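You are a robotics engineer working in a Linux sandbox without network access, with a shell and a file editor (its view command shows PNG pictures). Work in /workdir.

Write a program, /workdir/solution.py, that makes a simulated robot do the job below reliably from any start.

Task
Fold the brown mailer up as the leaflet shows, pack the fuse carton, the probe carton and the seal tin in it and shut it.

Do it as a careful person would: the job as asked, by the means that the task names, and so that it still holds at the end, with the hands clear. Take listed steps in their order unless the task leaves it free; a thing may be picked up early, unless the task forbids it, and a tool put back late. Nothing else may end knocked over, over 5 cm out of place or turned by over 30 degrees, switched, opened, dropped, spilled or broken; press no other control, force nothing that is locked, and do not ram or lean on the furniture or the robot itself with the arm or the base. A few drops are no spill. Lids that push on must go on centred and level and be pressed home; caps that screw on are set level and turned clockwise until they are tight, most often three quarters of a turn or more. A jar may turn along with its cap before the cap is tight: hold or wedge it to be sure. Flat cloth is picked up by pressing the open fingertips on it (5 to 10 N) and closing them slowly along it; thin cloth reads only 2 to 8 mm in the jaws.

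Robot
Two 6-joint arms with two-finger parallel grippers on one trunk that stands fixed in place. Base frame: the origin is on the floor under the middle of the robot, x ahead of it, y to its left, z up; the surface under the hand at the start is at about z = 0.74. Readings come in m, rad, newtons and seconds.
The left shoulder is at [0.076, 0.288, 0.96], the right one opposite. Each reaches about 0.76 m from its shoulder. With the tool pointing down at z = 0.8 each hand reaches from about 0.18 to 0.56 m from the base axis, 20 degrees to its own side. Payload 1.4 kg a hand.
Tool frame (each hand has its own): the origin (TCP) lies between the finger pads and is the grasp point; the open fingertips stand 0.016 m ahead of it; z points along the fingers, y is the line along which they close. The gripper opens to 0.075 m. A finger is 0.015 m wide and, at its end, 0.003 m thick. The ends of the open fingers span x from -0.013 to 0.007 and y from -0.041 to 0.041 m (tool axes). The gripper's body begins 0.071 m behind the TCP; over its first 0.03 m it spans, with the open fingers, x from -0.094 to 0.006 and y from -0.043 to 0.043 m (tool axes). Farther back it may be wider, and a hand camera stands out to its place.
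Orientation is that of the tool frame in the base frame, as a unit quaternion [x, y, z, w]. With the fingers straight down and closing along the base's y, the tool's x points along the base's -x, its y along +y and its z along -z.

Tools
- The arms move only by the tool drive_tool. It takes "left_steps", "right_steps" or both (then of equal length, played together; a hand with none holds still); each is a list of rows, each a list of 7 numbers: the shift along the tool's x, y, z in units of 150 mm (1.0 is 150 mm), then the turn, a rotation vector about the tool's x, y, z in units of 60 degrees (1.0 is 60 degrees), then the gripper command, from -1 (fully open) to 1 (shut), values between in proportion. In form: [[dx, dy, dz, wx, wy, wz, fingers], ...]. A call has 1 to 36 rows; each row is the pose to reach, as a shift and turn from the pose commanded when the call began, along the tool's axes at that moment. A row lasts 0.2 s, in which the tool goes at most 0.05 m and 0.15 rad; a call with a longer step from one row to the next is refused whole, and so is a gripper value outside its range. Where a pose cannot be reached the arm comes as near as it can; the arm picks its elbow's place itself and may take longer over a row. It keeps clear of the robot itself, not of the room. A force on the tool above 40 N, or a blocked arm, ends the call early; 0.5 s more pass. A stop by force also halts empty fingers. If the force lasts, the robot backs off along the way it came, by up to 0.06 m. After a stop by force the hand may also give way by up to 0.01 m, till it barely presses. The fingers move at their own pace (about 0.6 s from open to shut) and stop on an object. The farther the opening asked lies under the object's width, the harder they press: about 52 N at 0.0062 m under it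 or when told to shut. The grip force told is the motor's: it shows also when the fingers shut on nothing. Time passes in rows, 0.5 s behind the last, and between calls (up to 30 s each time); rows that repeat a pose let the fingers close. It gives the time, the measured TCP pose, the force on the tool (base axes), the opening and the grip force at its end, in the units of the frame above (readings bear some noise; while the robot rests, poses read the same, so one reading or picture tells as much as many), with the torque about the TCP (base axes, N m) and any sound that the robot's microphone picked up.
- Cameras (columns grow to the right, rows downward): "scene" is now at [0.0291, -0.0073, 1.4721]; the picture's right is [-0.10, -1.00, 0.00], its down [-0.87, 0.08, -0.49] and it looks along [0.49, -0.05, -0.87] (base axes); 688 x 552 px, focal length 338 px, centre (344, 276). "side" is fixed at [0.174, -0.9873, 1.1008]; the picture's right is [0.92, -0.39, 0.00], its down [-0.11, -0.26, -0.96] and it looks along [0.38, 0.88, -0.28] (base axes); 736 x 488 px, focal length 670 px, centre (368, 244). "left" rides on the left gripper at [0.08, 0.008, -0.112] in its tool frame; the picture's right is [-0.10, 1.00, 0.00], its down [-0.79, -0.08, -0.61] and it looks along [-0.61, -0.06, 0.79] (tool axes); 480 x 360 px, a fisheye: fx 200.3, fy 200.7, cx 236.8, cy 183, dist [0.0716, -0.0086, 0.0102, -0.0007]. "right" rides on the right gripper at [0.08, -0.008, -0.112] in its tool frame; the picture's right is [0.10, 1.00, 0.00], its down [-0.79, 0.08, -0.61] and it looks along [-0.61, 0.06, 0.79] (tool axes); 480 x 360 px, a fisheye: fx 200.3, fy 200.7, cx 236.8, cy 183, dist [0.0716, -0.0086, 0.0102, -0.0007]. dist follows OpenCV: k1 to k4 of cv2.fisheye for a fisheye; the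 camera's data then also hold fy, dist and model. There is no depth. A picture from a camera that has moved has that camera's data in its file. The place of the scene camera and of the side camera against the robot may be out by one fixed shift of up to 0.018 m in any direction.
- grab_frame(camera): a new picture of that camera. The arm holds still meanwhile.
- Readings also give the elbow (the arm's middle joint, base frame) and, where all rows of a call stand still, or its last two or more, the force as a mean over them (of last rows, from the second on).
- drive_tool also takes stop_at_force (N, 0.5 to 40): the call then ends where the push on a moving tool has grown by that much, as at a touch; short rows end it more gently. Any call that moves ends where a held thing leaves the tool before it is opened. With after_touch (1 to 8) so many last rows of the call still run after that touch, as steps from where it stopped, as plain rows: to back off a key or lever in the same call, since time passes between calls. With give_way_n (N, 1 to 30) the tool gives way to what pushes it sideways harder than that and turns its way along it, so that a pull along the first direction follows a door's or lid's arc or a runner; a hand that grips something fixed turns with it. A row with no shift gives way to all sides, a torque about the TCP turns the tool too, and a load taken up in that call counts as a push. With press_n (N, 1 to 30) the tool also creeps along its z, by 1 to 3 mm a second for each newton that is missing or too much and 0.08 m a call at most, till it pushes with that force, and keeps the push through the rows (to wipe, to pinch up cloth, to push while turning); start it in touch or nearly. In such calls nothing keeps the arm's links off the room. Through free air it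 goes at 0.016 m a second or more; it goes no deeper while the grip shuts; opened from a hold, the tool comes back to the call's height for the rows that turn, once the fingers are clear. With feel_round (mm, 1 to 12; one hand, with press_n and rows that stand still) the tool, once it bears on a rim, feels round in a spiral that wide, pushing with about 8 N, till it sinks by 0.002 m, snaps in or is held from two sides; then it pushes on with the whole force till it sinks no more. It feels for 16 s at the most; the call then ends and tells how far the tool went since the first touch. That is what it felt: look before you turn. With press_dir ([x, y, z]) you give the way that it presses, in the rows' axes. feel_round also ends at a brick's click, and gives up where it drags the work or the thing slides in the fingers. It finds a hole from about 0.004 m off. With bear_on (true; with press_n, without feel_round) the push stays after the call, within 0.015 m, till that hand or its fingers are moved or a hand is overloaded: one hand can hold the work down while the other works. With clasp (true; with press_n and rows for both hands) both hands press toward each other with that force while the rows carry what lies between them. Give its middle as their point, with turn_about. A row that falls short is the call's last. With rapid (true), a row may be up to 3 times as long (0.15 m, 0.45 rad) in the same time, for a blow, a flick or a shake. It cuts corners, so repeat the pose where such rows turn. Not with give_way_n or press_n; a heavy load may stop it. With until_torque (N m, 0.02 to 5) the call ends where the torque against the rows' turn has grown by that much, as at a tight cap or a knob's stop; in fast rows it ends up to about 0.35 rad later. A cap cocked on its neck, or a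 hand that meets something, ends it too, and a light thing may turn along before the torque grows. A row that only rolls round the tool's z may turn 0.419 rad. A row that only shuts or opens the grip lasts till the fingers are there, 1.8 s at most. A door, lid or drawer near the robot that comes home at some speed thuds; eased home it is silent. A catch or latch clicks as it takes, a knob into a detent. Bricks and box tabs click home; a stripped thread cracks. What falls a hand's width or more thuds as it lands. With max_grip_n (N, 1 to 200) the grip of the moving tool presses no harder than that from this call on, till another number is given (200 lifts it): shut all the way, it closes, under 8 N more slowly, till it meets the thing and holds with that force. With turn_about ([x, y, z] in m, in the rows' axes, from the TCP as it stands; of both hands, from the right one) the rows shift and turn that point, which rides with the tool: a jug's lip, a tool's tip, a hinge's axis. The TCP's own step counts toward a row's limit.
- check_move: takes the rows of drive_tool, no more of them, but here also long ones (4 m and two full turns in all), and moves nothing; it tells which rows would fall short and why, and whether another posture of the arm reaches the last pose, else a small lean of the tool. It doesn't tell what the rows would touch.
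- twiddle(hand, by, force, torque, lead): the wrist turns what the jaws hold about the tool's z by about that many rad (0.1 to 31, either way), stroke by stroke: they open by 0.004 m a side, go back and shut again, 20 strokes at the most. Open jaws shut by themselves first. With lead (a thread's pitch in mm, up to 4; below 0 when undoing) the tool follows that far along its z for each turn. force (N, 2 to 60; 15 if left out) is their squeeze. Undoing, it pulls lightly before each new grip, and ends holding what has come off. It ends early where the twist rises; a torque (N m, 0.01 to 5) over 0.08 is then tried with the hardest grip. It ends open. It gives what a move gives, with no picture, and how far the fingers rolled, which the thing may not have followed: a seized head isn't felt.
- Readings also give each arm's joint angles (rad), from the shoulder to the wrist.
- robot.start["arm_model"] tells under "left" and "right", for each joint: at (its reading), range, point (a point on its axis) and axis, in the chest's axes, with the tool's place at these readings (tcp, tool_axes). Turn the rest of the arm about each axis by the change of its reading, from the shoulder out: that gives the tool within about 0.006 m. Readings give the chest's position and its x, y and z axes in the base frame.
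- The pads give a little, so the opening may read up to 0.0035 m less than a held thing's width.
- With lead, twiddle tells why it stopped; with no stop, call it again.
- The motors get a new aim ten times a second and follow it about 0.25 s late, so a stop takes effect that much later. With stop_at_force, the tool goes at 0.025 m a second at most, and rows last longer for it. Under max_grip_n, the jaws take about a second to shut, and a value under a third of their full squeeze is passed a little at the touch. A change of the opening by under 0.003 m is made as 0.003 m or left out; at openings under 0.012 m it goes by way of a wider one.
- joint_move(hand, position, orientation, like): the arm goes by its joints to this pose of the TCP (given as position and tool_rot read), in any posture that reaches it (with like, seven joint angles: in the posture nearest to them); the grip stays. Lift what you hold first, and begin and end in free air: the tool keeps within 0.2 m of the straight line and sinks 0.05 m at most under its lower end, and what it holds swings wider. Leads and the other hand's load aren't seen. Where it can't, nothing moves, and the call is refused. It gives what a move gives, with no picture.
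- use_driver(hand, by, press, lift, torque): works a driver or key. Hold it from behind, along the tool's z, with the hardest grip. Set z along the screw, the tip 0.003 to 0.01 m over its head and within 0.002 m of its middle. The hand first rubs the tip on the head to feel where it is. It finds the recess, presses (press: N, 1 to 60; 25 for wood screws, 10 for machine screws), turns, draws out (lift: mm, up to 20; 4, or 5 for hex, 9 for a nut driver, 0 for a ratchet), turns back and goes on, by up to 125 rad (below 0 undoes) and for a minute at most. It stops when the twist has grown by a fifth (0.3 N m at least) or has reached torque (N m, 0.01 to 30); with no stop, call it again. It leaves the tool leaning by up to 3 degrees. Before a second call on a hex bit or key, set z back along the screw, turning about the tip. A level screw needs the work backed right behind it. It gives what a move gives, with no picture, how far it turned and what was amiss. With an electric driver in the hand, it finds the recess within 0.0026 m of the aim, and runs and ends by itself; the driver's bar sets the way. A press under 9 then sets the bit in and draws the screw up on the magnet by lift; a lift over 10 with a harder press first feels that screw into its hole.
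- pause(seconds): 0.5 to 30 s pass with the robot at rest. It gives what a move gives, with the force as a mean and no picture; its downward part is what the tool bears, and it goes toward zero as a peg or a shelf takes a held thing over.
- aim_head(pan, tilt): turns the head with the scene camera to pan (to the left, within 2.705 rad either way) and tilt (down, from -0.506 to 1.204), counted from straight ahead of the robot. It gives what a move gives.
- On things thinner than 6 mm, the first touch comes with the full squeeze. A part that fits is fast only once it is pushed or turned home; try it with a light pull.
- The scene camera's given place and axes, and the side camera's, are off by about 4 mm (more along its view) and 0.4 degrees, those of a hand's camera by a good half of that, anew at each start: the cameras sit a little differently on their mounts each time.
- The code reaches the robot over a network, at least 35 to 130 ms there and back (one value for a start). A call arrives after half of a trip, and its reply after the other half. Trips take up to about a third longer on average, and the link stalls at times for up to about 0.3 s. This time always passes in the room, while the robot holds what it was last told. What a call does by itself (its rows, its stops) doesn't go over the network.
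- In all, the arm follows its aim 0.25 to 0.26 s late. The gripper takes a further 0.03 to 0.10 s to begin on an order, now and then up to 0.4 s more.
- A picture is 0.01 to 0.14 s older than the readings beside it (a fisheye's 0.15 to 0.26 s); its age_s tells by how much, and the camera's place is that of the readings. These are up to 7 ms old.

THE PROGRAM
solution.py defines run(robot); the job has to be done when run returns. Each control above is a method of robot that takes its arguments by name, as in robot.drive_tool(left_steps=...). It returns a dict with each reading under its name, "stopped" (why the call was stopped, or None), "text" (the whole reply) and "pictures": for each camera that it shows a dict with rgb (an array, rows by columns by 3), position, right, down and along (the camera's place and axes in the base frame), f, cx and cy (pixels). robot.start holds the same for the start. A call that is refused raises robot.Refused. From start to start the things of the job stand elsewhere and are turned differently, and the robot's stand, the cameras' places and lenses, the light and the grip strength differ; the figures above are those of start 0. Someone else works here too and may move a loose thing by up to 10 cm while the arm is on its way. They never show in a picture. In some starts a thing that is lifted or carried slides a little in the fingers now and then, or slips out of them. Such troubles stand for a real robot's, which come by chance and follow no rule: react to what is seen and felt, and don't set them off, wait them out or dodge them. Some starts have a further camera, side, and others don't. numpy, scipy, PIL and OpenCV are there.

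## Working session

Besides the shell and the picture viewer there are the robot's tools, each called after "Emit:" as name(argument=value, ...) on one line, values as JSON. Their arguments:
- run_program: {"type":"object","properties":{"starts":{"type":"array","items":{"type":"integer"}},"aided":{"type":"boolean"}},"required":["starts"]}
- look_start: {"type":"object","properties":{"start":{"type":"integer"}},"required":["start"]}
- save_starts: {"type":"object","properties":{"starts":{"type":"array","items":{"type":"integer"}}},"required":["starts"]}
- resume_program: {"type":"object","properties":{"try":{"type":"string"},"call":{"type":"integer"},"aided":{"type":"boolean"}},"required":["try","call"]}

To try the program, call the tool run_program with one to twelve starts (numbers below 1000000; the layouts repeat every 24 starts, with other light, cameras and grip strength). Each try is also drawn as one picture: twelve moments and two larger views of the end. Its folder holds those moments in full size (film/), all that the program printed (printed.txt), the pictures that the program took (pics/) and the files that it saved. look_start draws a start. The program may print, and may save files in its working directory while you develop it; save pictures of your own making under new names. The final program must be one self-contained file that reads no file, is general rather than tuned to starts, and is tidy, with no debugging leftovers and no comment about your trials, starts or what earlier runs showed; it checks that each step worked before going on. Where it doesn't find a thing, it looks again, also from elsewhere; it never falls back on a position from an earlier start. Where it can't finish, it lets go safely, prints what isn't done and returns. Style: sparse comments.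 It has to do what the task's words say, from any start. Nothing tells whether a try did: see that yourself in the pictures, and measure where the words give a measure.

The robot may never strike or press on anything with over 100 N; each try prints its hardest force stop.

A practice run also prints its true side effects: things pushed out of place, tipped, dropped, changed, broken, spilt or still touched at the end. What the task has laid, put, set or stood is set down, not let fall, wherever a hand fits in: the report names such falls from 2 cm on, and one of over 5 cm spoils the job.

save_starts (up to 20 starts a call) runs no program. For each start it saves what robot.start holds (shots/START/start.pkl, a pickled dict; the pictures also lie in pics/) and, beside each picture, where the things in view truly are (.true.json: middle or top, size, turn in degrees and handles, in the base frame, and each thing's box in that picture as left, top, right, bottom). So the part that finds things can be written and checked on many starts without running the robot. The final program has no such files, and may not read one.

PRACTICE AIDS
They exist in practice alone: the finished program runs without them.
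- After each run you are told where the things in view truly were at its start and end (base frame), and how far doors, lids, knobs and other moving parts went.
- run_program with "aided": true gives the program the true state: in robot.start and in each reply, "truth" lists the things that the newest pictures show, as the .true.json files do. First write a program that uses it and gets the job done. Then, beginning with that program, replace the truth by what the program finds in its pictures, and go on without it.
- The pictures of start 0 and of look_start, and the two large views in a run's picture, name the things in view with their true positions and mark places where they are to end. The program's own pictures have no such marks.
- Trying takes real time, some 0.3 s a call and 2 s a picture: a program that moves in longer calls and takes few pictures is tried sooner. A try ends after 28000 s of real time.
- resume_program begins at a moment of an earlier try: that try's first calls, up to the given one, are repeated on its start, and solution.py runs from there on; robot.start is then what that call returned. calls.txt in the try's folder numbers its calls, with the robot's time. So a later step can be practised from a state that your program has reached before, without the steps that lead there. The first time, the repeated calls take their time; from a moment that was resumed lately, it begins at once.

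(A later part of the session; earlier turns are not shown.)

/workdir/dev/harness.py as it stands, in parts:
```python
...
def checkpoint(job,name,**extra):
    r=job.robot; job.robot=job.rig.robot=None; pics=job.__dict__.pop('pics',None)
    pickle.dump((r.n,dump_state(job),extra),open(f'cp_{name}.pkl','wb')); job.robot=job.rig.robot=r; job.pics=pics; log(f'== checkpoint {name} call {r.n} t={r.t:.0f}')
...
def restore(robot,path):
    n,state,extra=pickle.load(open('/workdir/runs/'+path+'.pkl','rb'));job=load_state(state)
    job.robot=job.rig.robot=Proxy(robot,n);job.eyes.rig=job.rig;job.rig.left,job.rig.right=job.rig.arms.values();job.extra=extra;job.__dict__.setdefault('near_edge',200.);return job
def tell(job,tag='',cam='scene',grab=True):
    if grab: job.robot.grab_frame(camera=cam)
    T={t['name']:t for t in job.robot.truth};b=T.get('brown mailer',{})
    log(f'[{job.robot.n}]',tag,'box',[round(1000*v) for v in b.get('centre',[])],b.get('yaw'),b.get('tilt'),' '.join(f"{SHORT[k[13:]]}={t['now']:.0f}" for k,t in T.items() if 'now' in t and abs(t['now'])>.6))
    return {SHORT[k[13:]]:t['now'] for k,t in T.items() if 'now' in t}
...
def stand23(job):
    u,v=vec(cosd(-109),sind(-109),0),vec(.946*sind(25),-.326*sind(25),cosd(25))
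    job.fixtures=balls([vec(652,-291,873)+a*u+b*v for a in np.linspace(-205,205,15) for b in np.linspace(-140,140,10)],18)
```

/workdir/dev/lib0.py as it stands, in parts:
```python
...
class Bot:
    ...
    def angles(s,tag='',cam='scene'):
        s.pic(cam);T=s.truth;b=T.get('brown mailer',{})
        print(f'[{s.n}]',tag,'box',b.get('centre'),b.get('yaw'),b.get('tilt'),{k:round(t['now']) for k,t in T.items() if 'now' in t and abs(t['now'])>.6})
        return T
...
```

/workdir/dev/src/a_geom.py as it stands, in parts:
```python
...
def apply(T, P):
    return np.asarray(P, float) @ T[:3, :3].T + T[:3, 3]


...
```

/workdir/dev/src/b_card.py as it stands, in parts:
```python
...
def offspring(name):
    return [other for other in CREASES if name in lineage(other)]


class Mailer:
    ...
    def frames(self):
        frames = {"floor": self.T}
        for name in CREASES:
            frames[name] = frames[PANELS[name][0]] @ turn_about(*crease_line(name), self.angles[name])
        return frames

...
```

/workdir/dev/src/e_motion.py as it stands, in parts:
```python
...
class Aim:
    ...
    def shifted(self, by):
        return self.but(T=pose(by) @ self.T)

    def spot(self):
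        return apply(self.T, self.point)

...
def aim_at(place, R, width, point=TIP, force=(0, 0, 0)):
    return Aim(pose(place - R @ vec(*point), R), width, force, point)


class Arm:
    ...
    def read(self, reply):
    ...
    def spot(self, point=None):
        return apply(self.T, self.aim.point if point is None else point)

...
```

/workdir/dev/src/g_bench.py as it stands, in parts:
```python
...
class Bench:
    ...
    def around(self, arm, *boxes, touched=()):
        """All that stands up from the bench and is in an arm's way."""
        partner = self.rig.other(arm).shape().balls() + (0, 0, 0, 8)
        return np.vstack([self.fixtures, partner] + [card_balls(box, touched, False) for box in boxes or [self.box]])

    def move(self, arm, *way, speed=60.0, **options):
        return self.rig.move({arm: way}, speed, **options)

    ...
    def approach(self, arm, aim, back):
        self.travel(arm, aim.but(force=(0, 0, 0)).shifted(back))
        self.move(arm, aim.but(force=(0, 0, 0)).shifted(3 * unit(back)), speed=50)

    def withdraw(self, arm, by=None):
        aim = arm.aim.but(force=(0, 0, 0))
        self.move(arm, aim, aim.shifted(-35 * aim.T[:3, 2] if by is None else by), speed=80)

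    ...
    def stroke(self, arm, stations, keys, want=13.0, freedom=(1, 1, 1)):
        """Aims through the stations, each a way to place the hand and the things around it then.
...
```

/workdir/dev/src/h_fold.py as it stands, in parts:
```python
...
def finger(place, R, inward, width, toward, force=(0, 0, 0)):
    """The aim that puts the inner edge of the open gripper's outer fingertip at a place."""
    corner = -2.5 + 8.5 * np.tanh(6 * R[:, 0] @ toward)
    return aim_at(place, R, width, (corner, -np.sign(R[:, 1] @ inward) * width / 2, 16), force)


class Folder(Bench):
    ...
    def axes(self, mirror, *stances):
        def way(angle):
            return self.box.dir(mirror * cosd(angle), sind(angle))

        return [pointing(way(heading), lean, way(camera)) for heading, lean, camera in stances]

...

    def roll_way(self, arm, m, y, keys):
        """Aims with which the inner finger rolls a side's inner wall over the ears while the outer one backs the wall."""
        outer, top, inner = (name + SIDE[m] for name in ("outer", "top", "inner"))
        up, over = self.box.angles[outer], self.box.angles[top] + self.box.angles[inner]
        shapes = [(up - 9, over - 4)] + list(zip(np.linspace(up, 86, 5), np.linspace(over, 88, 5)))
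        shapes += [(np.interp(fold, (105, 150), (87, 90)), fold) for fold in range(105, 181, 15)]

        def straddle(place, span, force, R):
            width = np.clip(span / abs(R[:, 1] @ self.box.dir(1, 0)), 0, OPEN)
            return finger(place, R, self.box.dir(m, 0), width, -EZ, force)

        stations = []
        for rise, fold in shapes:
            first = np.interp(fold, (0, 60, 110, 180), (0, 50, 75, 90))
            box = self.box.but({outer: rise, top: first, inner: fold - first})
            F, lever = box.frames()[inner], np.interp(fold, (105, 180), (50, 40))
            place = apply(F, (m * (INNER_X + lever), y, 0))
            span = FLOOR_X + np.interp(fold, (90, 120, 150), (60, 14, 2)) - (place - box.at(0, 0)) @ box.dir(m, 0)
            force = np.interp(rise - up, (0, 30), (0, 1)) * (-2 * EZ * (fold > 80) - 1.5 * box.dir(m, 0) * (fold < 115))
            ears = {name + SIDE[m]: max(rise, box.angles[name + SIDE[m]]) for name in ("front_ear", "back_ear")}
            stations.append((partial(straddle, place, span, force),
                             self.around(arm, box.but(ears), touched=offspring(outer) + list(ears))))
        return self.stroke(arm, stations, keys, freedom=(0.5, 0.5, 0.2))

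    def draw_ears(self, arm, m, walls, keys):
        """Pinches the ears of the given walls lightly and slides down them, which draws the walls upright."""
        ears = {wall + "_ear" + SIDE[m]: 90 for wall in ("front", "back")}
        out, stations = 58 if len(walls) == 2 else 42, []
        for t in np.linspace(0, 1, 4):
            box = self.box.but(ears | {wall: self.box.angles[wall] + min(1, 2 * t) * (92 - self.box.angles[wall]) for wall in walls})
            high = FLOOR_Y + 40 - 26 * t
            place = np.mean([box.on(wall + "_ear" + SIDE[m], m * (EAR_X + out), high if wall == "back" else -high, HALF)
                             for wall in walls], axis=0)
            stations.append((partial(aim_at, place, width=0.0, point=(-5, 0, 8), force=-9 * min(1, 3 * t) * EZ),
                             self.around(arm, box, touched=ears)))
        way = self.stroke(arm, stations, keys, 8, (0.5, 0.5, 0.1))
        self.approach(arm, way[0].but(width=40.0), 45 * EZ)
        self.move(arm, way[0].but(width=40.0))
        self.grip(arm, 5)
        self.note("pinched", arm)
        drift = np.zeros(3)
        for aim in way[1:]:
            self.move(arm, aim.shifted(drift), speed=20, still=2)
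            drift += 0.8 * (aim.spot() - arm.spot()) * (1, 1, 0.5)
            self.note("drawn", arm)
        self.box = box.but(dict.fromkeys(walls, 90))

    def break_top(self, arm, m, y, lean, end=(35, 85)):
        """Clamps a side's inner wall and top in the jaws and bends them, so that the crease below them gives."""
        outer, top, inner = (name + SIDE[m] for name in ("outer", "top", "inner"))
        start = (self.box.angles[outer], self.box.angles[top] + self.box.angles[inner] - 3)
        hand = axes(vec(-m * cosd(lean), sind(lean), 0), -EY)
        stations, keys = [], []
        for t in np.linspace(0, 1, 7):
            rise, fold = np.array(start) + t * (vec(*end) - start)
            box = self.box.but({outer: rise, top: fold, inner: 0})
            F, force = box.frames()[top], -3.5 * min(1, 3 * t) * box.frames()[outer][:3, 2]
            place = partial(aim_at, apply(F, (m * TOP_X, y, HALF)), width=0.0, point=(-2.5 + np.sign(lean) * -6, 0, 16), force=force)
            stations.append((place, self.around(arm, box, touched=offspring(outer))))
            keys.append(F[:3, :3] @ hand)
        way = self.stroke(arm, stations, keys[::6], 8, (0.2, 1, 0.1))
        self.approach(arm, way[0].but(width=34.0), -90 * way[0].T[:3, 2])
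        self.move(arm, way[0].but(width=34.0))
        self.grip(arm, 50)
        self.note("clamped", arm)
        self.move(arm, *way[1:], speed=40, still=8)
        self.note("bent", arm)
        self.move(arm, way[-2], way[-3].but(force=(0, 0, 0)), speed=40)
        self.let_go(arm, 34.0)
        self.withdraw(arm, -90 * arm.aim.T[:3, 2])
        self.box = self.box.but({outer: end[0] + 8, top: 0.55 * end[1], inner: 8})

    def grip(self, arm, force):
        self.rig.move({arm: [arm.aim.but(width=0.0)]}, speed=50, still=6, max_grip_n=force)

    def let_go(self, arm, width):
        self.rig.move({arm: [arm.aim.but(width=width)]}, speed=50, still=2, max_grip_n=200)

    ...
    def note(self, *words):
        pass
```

```bash
cd /workdir
cd dev; python3 - <<'E'
s=open('src/h_fold.py').read()
a=s.index('    def draw_ears');b=s.index('    def break_top')
s=s[:a]+'''    def hold_ears(self, arm, m, stance, out=44.0, force=11.0):
        """Lays a finger across each ear of one side and draws them down and together, which rights both walls."""
        edge = np.interp(out, (36, 58), (125.5, 113))
        R, way = self.axes(-m, stance)[0], []
        for t in np.linspace(0, 1, 4):
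            box = self.box.but({wall: self.box.angles[wall] * (1 - t) + 93 * t for wall in ("front", "back")})
            a, b = (box.on(wall + "_ear" + SIDE[m], m * (EAR_X + out), side * edge, HALF) for wall, side in (("front", -1), ("back", 1)))
            way.append(aim_at((a + b) / 2, R, min((b - a) @ box.dir(0, 1) - 7, OPEN), (6, 0, 0), -(0.6 + 0.4 * t) * force * EZ))
        self.approach(arm, way[0], 30 * EZ)
        self.move(arm, way[0].but(force=(0, 0, 0)), way[0], speed=20)
        self.note("on ears", arm)
        self.move(arm, *way[1:], speed=8, still=3)
        self.note("ears held", arm)
        self.box = box.but({"front": 90, "back": 90})

'''+s[b:]
open('src/h_fold.py','w').write(s)
E
cd ..; cat > solution.py <<'E'
exec(open('/workdir/dev/harness.py').read())
def run(robot):
    job=restore(robot,'029_start23/cp_broken'); rig=job.rig; L,R=rig.left,rig.right; stand23(job)
    job.box=job.box.but({'front_ear-':98,'back_ear-':83,'front':82,'back':76})
    job.withdraw(L)
    job.hold_ears(L,-1,(0,62,180)); tell(job,'scene'); checkpoint(job,'ears')
    way=job.roll_way(R,1,-5,job.axes(1,(160, 43, -90), (139, 36, -90), (122, 27, -90), (90, 26, -90)))
    job.approach(R,way[0],job.box.dir(25,0,10))
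    for a,b in((0,4),(4,6),(6,8),(8,10),(10,11),(11,12)):
        job.move(R,*way[a:b],speed=40,still=3); job.note('roll',R)
    job.grip(R,50); job.note('squeezed',R); checkpoint(job,'squeezed')
    job.let_go(R,14); job.grip(R,8)
    job.move(R,R.aim.but(force=-15*EZ),speed=30,still=4); job.note('dragged',R)
    job.move(R,R.aim.but(force=(0,0,0))); job.let_go(R,40); job.note('let go',R)
    job.withdraw(R,70*EZ); job.note('end',R)
E
cd dev; DOG=200 timeout 220 python3 mock.py 23 | tail -1; grep -E "stroke|ears" /tmp/mock/out.txt
```

```text
 cpu 2.1478006839752197
[242] on ears l at [-108.   -14.9   35.4] off [-13.4 -18.4 -32.6] push [ 0.  -0.2 -0.3] felt [0. 0. 0.] w 53.1
[243] on ears box [431, 51, 741] 2.0 0 
[244] ears held l at [-116.   -31.8    8.9] off [-21.4 -31.8 -49.6] push [-0.4 -0.1  0.3] felt [0. 0. 0.] w 22.7
[245] ears held box [431, 51, 741] 2.0 0 
== checkpoint ears call 246 t=11
   stroke right room 13 bend 26 [(160, 43, -90), (139, 36, -90), (122, 27, -90), (90, 26, -90)]
```

Emit:
resume_program(try="029_start23", call=238, aided=true)

```text
start 23: the program ran to its end; ended at 612 s after 33 calls; force stops 0; side effects: spares box left front ear is still touched; spares box left back ear is still touched; picture: runs/033_start23/film.png
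truly, at the start (base frame, m): brown mailer middle [0.431, 0.051, 0.741], turned 2.0 degrees; fuse carton middle [0.232, 0.382, 0.748], turned 14.0 degrees; brown mailer inside top [0.431, 0.055, 0.743], turned 2.0 degrees; probe carton middle [0.26, 0.316, 0.75], turned -177.0 degrees; seal tin middle [0.248, -0.416, 0.748], turned -86.0 degrees; brown mailer left front ear middle [0.311, -0.047, 0.741], turned to -0.0 degrees (shut 90.0, open 0.0); brown mailer left lid wing middle [0.313, 0.237, 0.741], turned to 0.0 degrees (shut 90.0, open 0.0); brown mailer left back ear middle [0.305, 0.141, 0.741], turned to 0.0 degrees (shut 90.0, open 0.0); brown mailer left wall top middle [0.261, 0.046, 0.741], turned to 0.0 degrees (shut 90.0, open 0.0); brown mailer left inner wall middle [0.224, 0.045, 0.741], turned to 0.0 degrees (shut 90.0, open 0.0); brown mailer left outer wall middle [0.298, 0.047, 0.741], turned to 0.0 degrees (shut 90.0, open 0.0); brown mailer lid middle [0.425, 0.24, 0.741], turned to -0.0 degrees (shut 90.0, open 0.0); brown mailer front wall middle [0.433, -0.045, 0.741], turned to 0.0 degrees (shut 90.0, open 0.0); brown mailer back wall middle [0.428, 0.146, 0.741], turned to -0.0 degrees (shut 90.0, open 0.0); brown mailer tuck flap middle [0.423, 0.33, 0.741], turned to -0.0 degrees (shut 90.0, open 0.0); brown mailer right lid wing middle [0.538, 0.244, 0.741], turned to 0.0 degrees (shut 90.0, open 0.0)
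truly, at the end (base frame, m): brown mailer middle [0.447, -0.002, 0.741], turned -89.0 degrees; fuse carton middle [0.232, 0.382, 0.748], turned 14.0 degrees; brown mailer inside top [0.451, -0.002, 0.743], turned -89.0 degrees; probe carton middle [0.26, 0.316, 0.75], turned -177.0 degrees; seal tin middle [0.248, -0.416, 0.748], turned -86.0 degrees; brown mailer left back ear middle [0.481, 0.096, 0.776], turned to 84.1 degrees (shut 90.0, open 0.0); brown mailer right inner wall middle [0.448, -0.111, 0.815], turned to 52.2 degrees (shut 90.0, open 0.0); brown mailer left front ear middle [0.412, 0.088, 0.774], turned to 98.6 degrees (shut 90.0, open 0.0); brown mailer right wall top middle [0.448, -0.143, 0.798], turned to 51.6 degrees (shut 90.0, open 0.0); brown mailer left outer wall middle [0.445, 0.13, 0.742], turned to 0.1 degrees (shut 90.0, open 0.0); brown mailer right lid wing middle [0.517, -0.114, 0.87], turned to 0.0 degrees (shut 90.0, open 0.0); brown mailer right front ear middle [0.415, -0.098, 0.774], turned to 89.3 degrees (shut 90.0, open 0.0); brown mailer right outer wall middle [0.448, -0.122, 0.768], turned to 51.2 degrees (shut 90.0, open 0.0); brown mailer left lid wing middle [0.514, 0.111, 0.87], turned to 0.0 degrees (shut 90.0, open 0.0); brown mailer left wall top middle [0.444, 0.167, 0.742], turned to -0.0 degrees (shut 90.0, open 0.0); brown mailer back wall middle [0.51, -0.001, 0.776], turned to 87.1 degrees (shut 90.0, open 0.0)
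truly, parts that move: brown mailer left front ear turns from 90 (shut) to 0 (open) degrees: -0 at the start, -0 to 98.6 on the way, 98.6 at the end; brown mailer left lid wing turns from 90 (shut) to 0 (open) degrees: 0 at the start, 0 to 0 on the way, 0 at the end; brown mailer left back ear turns from 90 (shut) to 0 (open) degrees: 0 at the start, 0 to 84.1 on the way, 84.1 at the end; brown mailer left wall top turns from 90 (shut) to 0 (open) degrees: 0 at the start, 0 to 0 on the way, -0 at the end; brown mailer left inner wall turns from 90 (shut) to 0 (open) degrees: 0 at the start, 0 to 0 on the way, 0 at the end; brown mailer left outer wall turns from 90 (shut) to 0 (open) degrees: 0 at the start, 0 to 0.1 on the way, 0.1 at the end; brown mailer lid turns from 90 (shut) to 0 (open) degrees: -0 at the start, -0 to 0.9 on the way, 0.9 at the end; brown mailer front wall turns from 90 (shut) to 0 (open) degrees: 0 at the start, 0 to 91.1 on the way, 91.1 at the end
```

```bash
cd /workdir; cat runs/033_start23/out.txt | grep -v "\]     [lr] at"
```

```text
[242] on ears l at [-93.5   3.7  67.3] off [ 1.1  0.3 -0.8] push [-0.8 -0.6 -6.3] felt [ 1.1 -0.4 -7.3] w 54.0
[243] on ears box [445, -3, 741] -90.0 0 back_ear-=83 front_ear-=97 inner+=13 top+=41 front_ear+=91 back=76 front=86 outer+=37
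[244] ears held l at [-92.9   1.1  59. ] off [1.7 1.2 0.4] push [ -0.6  -0.6 -11.6] felt [  0.3   0.5 -11.7] w 21.8
[245] ears held box [445, -3, 741] -90.0 0 back_ear-=82 front_ear-=98 inner+=13 top+=41 back=87 front=91 front_ear+=91
[246] scene box [445, -3, 741] -90.0 0 back_ear-=82 front_ear-=98 inner+=13 top+=41 back=87 front=91 front_ear+=91
== checkpoint ears call 246 t=580
   stroke right room 13 bend 26 [(160, 43, -90), (139, 36, -90), (122, 27, -90), (90, 26, -90)]
[249] roll r at [ 91.   -4.5 109.1] off [-4.1  0.5  4. ] push [-0.5  0.  -0.2] felt [-0.3 -2.   0. ] w 73.0
[250] roll box [445, -3, 741] -90.0 0 inner+=18 back_ear-=82 top+=50 front_ear-=98 outer+=62 front_ear+=91 back_ear+=86
[251] roll r at [43.3 -5.7 79.1] off [-4.4 -0.7 -0.3] push [ 0.6 -1.6  0.9] felt [-0.9  0.7 -1.4] w 73.0
[252] roll box [445, -3, 741] -90.0 0 inner+=25 top+=67 back_ear-=82 front_ear-=98 outer+=82 front_ear+=91 back_ear+=89
[253] roll r at [48.1 -4.2 54.9] off [-3.   0.8  4.9] push [-0.6  1.5 -4.4] felt [-1.6  2.5 -4.2] w 62.0
[254] roll box [445, -3, 741] -90.0 0 inner+=45 top+=72 outer+=82 back_ear-=82 front_ear+=91 front_ear-=98 back_ear+=89 front=91
[255] roll r at [68.6 -3.1 36.2] off [0.2 1.9 3.3] push [-0.5  0.5 -3.4] felt [-0.   0.4 -3.9] w 32.4
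[256] roll box [445, -3, 741] -90.0 0 inner+=48 top+=98 outer+=89 front_ear+=91 back_ear-=82 back_ear+=89 front_ear-=98 front=91
[257] roll r at [77.1 -2.2 35.1] off [-2.2  2.8  5.4] push [ 0.1  0.4 -2.8] felt [-1.2  1.6 -6.7] w 19.0
[258] roll box [445, -3, 741] -90.0 0 inner+=74 outer+=90 top+=90 front_ear+=91 back_ear-=83 back_ear+=90 front_ear-=98 front=91
[259] roll r at [82.8  0.7 35.3] off [-7.3  5.7  5.8] push [ 2.  -1.5  0.8] felt [ 0.1 -1.6 -3.1] w 16.4
[260] roll box [447, -2, 742] -89.0 0 inner+=86 outer+=90 top+=81 front_ear+=91 back_ear-=84 back_ear+=90 front_ear-=98 front=91
[261] squeezed r at [82.9  0.8 35.5] off [-7.2  5.8  6. ] push [ 2.1 -1.5  0.9] felt [-0.4 -1.3 -3.2] w 16.0
[262] squeezed box [447, -2, 742] -89.0 0 inner+=88 outer+=90 top+=79 front_ear+=91 back_ear-=84 back_ear+=90 front_ear-=98 front=91
== checkpoint squeezed call 262 t=600
[265] dragged r at [84.5  1.6 36.3] off [-5.6  6.6  6.8] push [  0.9  -1.1 -14.1] felt [  0.2   0.  -14.3] w 16.8
[266] dragged box [447, -2, 741] -89.0 0 inner+=89 outer+=89 top+=80 front_ear+=90 back_ear-=84 back_ear+=90 front_ear-=98 front=91
[268] let go r at [85.9  0.7 34. ] off [-4.2  5.7  4.5] push [ 1.3 -1.9  1.7] felt [ 0.4  0.3 -0. ] w 40.0
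[269] let go box [447, -2, 741] -89.0 0 outer+=88 inner+=76 top+=78 front_ear+=90 back_ear-=84 back_ear+=89 front_ear-=98 front=91
[270] end r at [90.  -3.9 99.5] off [-0.   1.1  0. ] push [ 0.3 -0.5  0.9] felt [0.1 0.5 1.1] w 39.8
[271] end box [447, -2, 741] -89.0 0 back_ear-=84 inner+=52 front_ear-=99 top+=52 front_ear+=89 outer+=51 back_ear+=85
```

```bash
cd /workdir
cd dev; python3 - <<'E'
s=open('src/h_fold.py').read()
a=s.index('    def break_top');b=s.index('    def grip(self')
open('old_break_top.txt','w').write(s[a:b])
s=s[:a]+s[b:]
a=s.index('    def roll_way');b=s.index('    def hold_ears')
s=s[:a]+'''    def roll_way(self, arm, m, y, keys):
        """Aims with which the inner finger rolls a side's inner wall over the ears while the outer one backs the wall."""
        outer, top, inner = (name + SIDE[m] for name in ("outer", "top", "inner"))
        up, over = self.box.angles[outer], self.box.angles[top] + self.box.angles[inner]
        shapes = [(up - 9, over - 4)] + list(zip(np.linspace(up, 88, 4), np.linspace(over, 55, 4)))
        shapes += [(np.interp(fold, (105, 150), (88, 90)), fold) for fold in range(75, 181, 15)]

        def straddle(place, span, force, R):
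            width = np.clip(span / abs(R[:, 1] @ self.box.dir(1, 0)), 0, OPEN)
            return finger(place, R, self.box.dir(m, 0), width, -EZ, force)

        stations = []
        for rise, fold in shapes:
            first = np.interp(fold, (0, 25, 80, 135, 180), (0, 5, 26, 30, 62))
            box = self.box.but({outer: rise, top: first, inner: fold - first})
            F, lever = box.frames()[inner], np.interp(fold, (105, 180), (50, 42))
            place = apply(F, (m * (INNER_X + lever), y, np.interp(fold, (60, 90), (-3, 0))))
            span = FLOOR_X + np.interp(fold, (60, 90, 150), (90, 18, 2)) - (place - box.at(0, 0)) @ box.dir(m, 0)
            force = np.interp(rise - up, (0, 30), (0, 1)) * np.interp(fold, (25, 55, 110, 150), (1.5, 2, 3, 3)) * F[:3, 2]
            ears = {name + SIDE[m]: max(rise, box.angles[name + SIDE[m]]) for name in ("front_ear", "back_ear")}
            stations.append((partial(straddle, place, span, force if fold < 90 else force * EZ),
                             self.around(arm, box.but(ears), touched=offspring(outer) + list(ears))))
        return self.stroke(arm, stations, keys, freedom=(0.5, 0.5, 0.2))

'''+s[b:]
open('src/h_fold.py','w').write(s)
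E
cd ..; cat > solution.py <<'E'
exec(open('/workdir/dev/harness.py').read())
def run(robot):
    job=restore(robot,'027_start23/cp_lifted'); rig=job.rig; L,R=rig.left,rig.right; stand23(job)
    job.box=job.box.but({'front_ear-':98,'back_ear-':83,'front':82,'back':76,'inner+':16})
    job.withdraw(L)
    job.hold_ears(L,-1,(0,62,180)); checkpoint(job,'ears')
    way=job.roll_way(R,1,-5,job.axes(1,(156,48,-89),(129,31,-90),(137,23,-90),(92,27,-90)))
    job.approach(R,way[0],job.box.dir(25,0,10))
    for a,b in((0,7),(7,11),(11,13)):
        job.move(R,*way[a:b],speed=40,still=3); job.note('roll',R)
    job.grip(R,50); job.note('squeezed',R); checkpoint(job,'squeezed')
    job.let_go(R,13); job.note('eased',R); job.grip(R,10)
    here=Aim(R.T,0.,point=(-2.5,0,16))
    job.move(R,here.shifted(-8*EZ).but(force=-20*EZ),speed=30,still=2); job.note('dragged',R)
    job.move(R,Aim(R.T,0.)); job.let_go(R,18); job.note('let go',R); checkpoint(job,'letgo')
    up=Aim(R.T,18.); up=up.shifted((BENCH+85-up.spot()[2])*EZ)
    job.move(R,up,up.but(width=2.)); job.note('above',R)
    for f in (10,20,28):
        job.move(R,up.shifted(-13*EZ-1.5*job.box.dir(1,0)).but(width=2.,force=-f*EZ),speed=30,still=2); job.note('pressed',R)
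    job.withdraw(R,50*EZ); job.note('end',R)
E
cd dev; DOG=200 timeout 220 python3 mock.py 23 | tail -1; grep -E "stroke" /tmp/mock/out.txt
```

```text
 cpu 2.3220293521881104
   stroke right room 13 bend 39 [(156, 48, -89), (129, 31, -90), (137, 23, -90), (92, 27, -90)]
```

```bash
cd /workdir; cat solution.py; ls runs | tail -5
```

```text
exec(open('/workdir/dev/harness.py').read())
def run(robot):
    job=restore(robot,'027_start23/cp_lifted'); rig=job.rig; L,R=rig.left,rig.right; stand23(job)
    job.box=job.box.but({'front_ear-':98,'back_ear-':83,'front':82,'back':76,'inner+':16})
    job.withdraw(L)
    job.hold_ears(L,-1,(0,62,180)); checkpoint(job,'ears')
    way=job.roll_way(R,1,-5,job.axes(1,(156,48,-89),(129,31,-90),(137,23,-90),(92,27,-90)))
    job.approach(R,way[0],job.box.dir(25,0,10))
    for a,b in((0,7),(7,11),(11,13)):
        job.move(R,*way[a:b],speed=40,still=3); job.note('roll',R)
    job.grip(R,50); job.note('squeezed',R); checkpoint(job,'squeezed')
    job.let_go(R,13); job.note('eased',R); job.grip(R,10)
    here=Aim(R.T,0.,point=(-2.5,0,16))
    job.move(R,here.shifted(-8*EZ).but(force=-20*EZ),speed=30,still=2); job.note('dragged',R)
    job.move(R,Aim(R.T,0.)); job.let_go(R,18); job.note('let go',R); checkpoint(job,'letgo')
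    up=Aim(R.T,18.); up=up.shifted((BENCH+85-up.spot()[2])*EZ)
    job.move(R,up,up.but(width=2.)); job.note('above',R)
    for f in (10,20,28):
        job.move(R,up.shifted(-13*EZ-1.5*job.box.dir(1,0)).but(width=2.,force=-f*EZ),speed=30,still=2); job.note('pressed',R)
    job.withdraw(R,50*EZ); job.note('end',R)
029_start23
030_start23
031_start23
032_start23
033_start23
```

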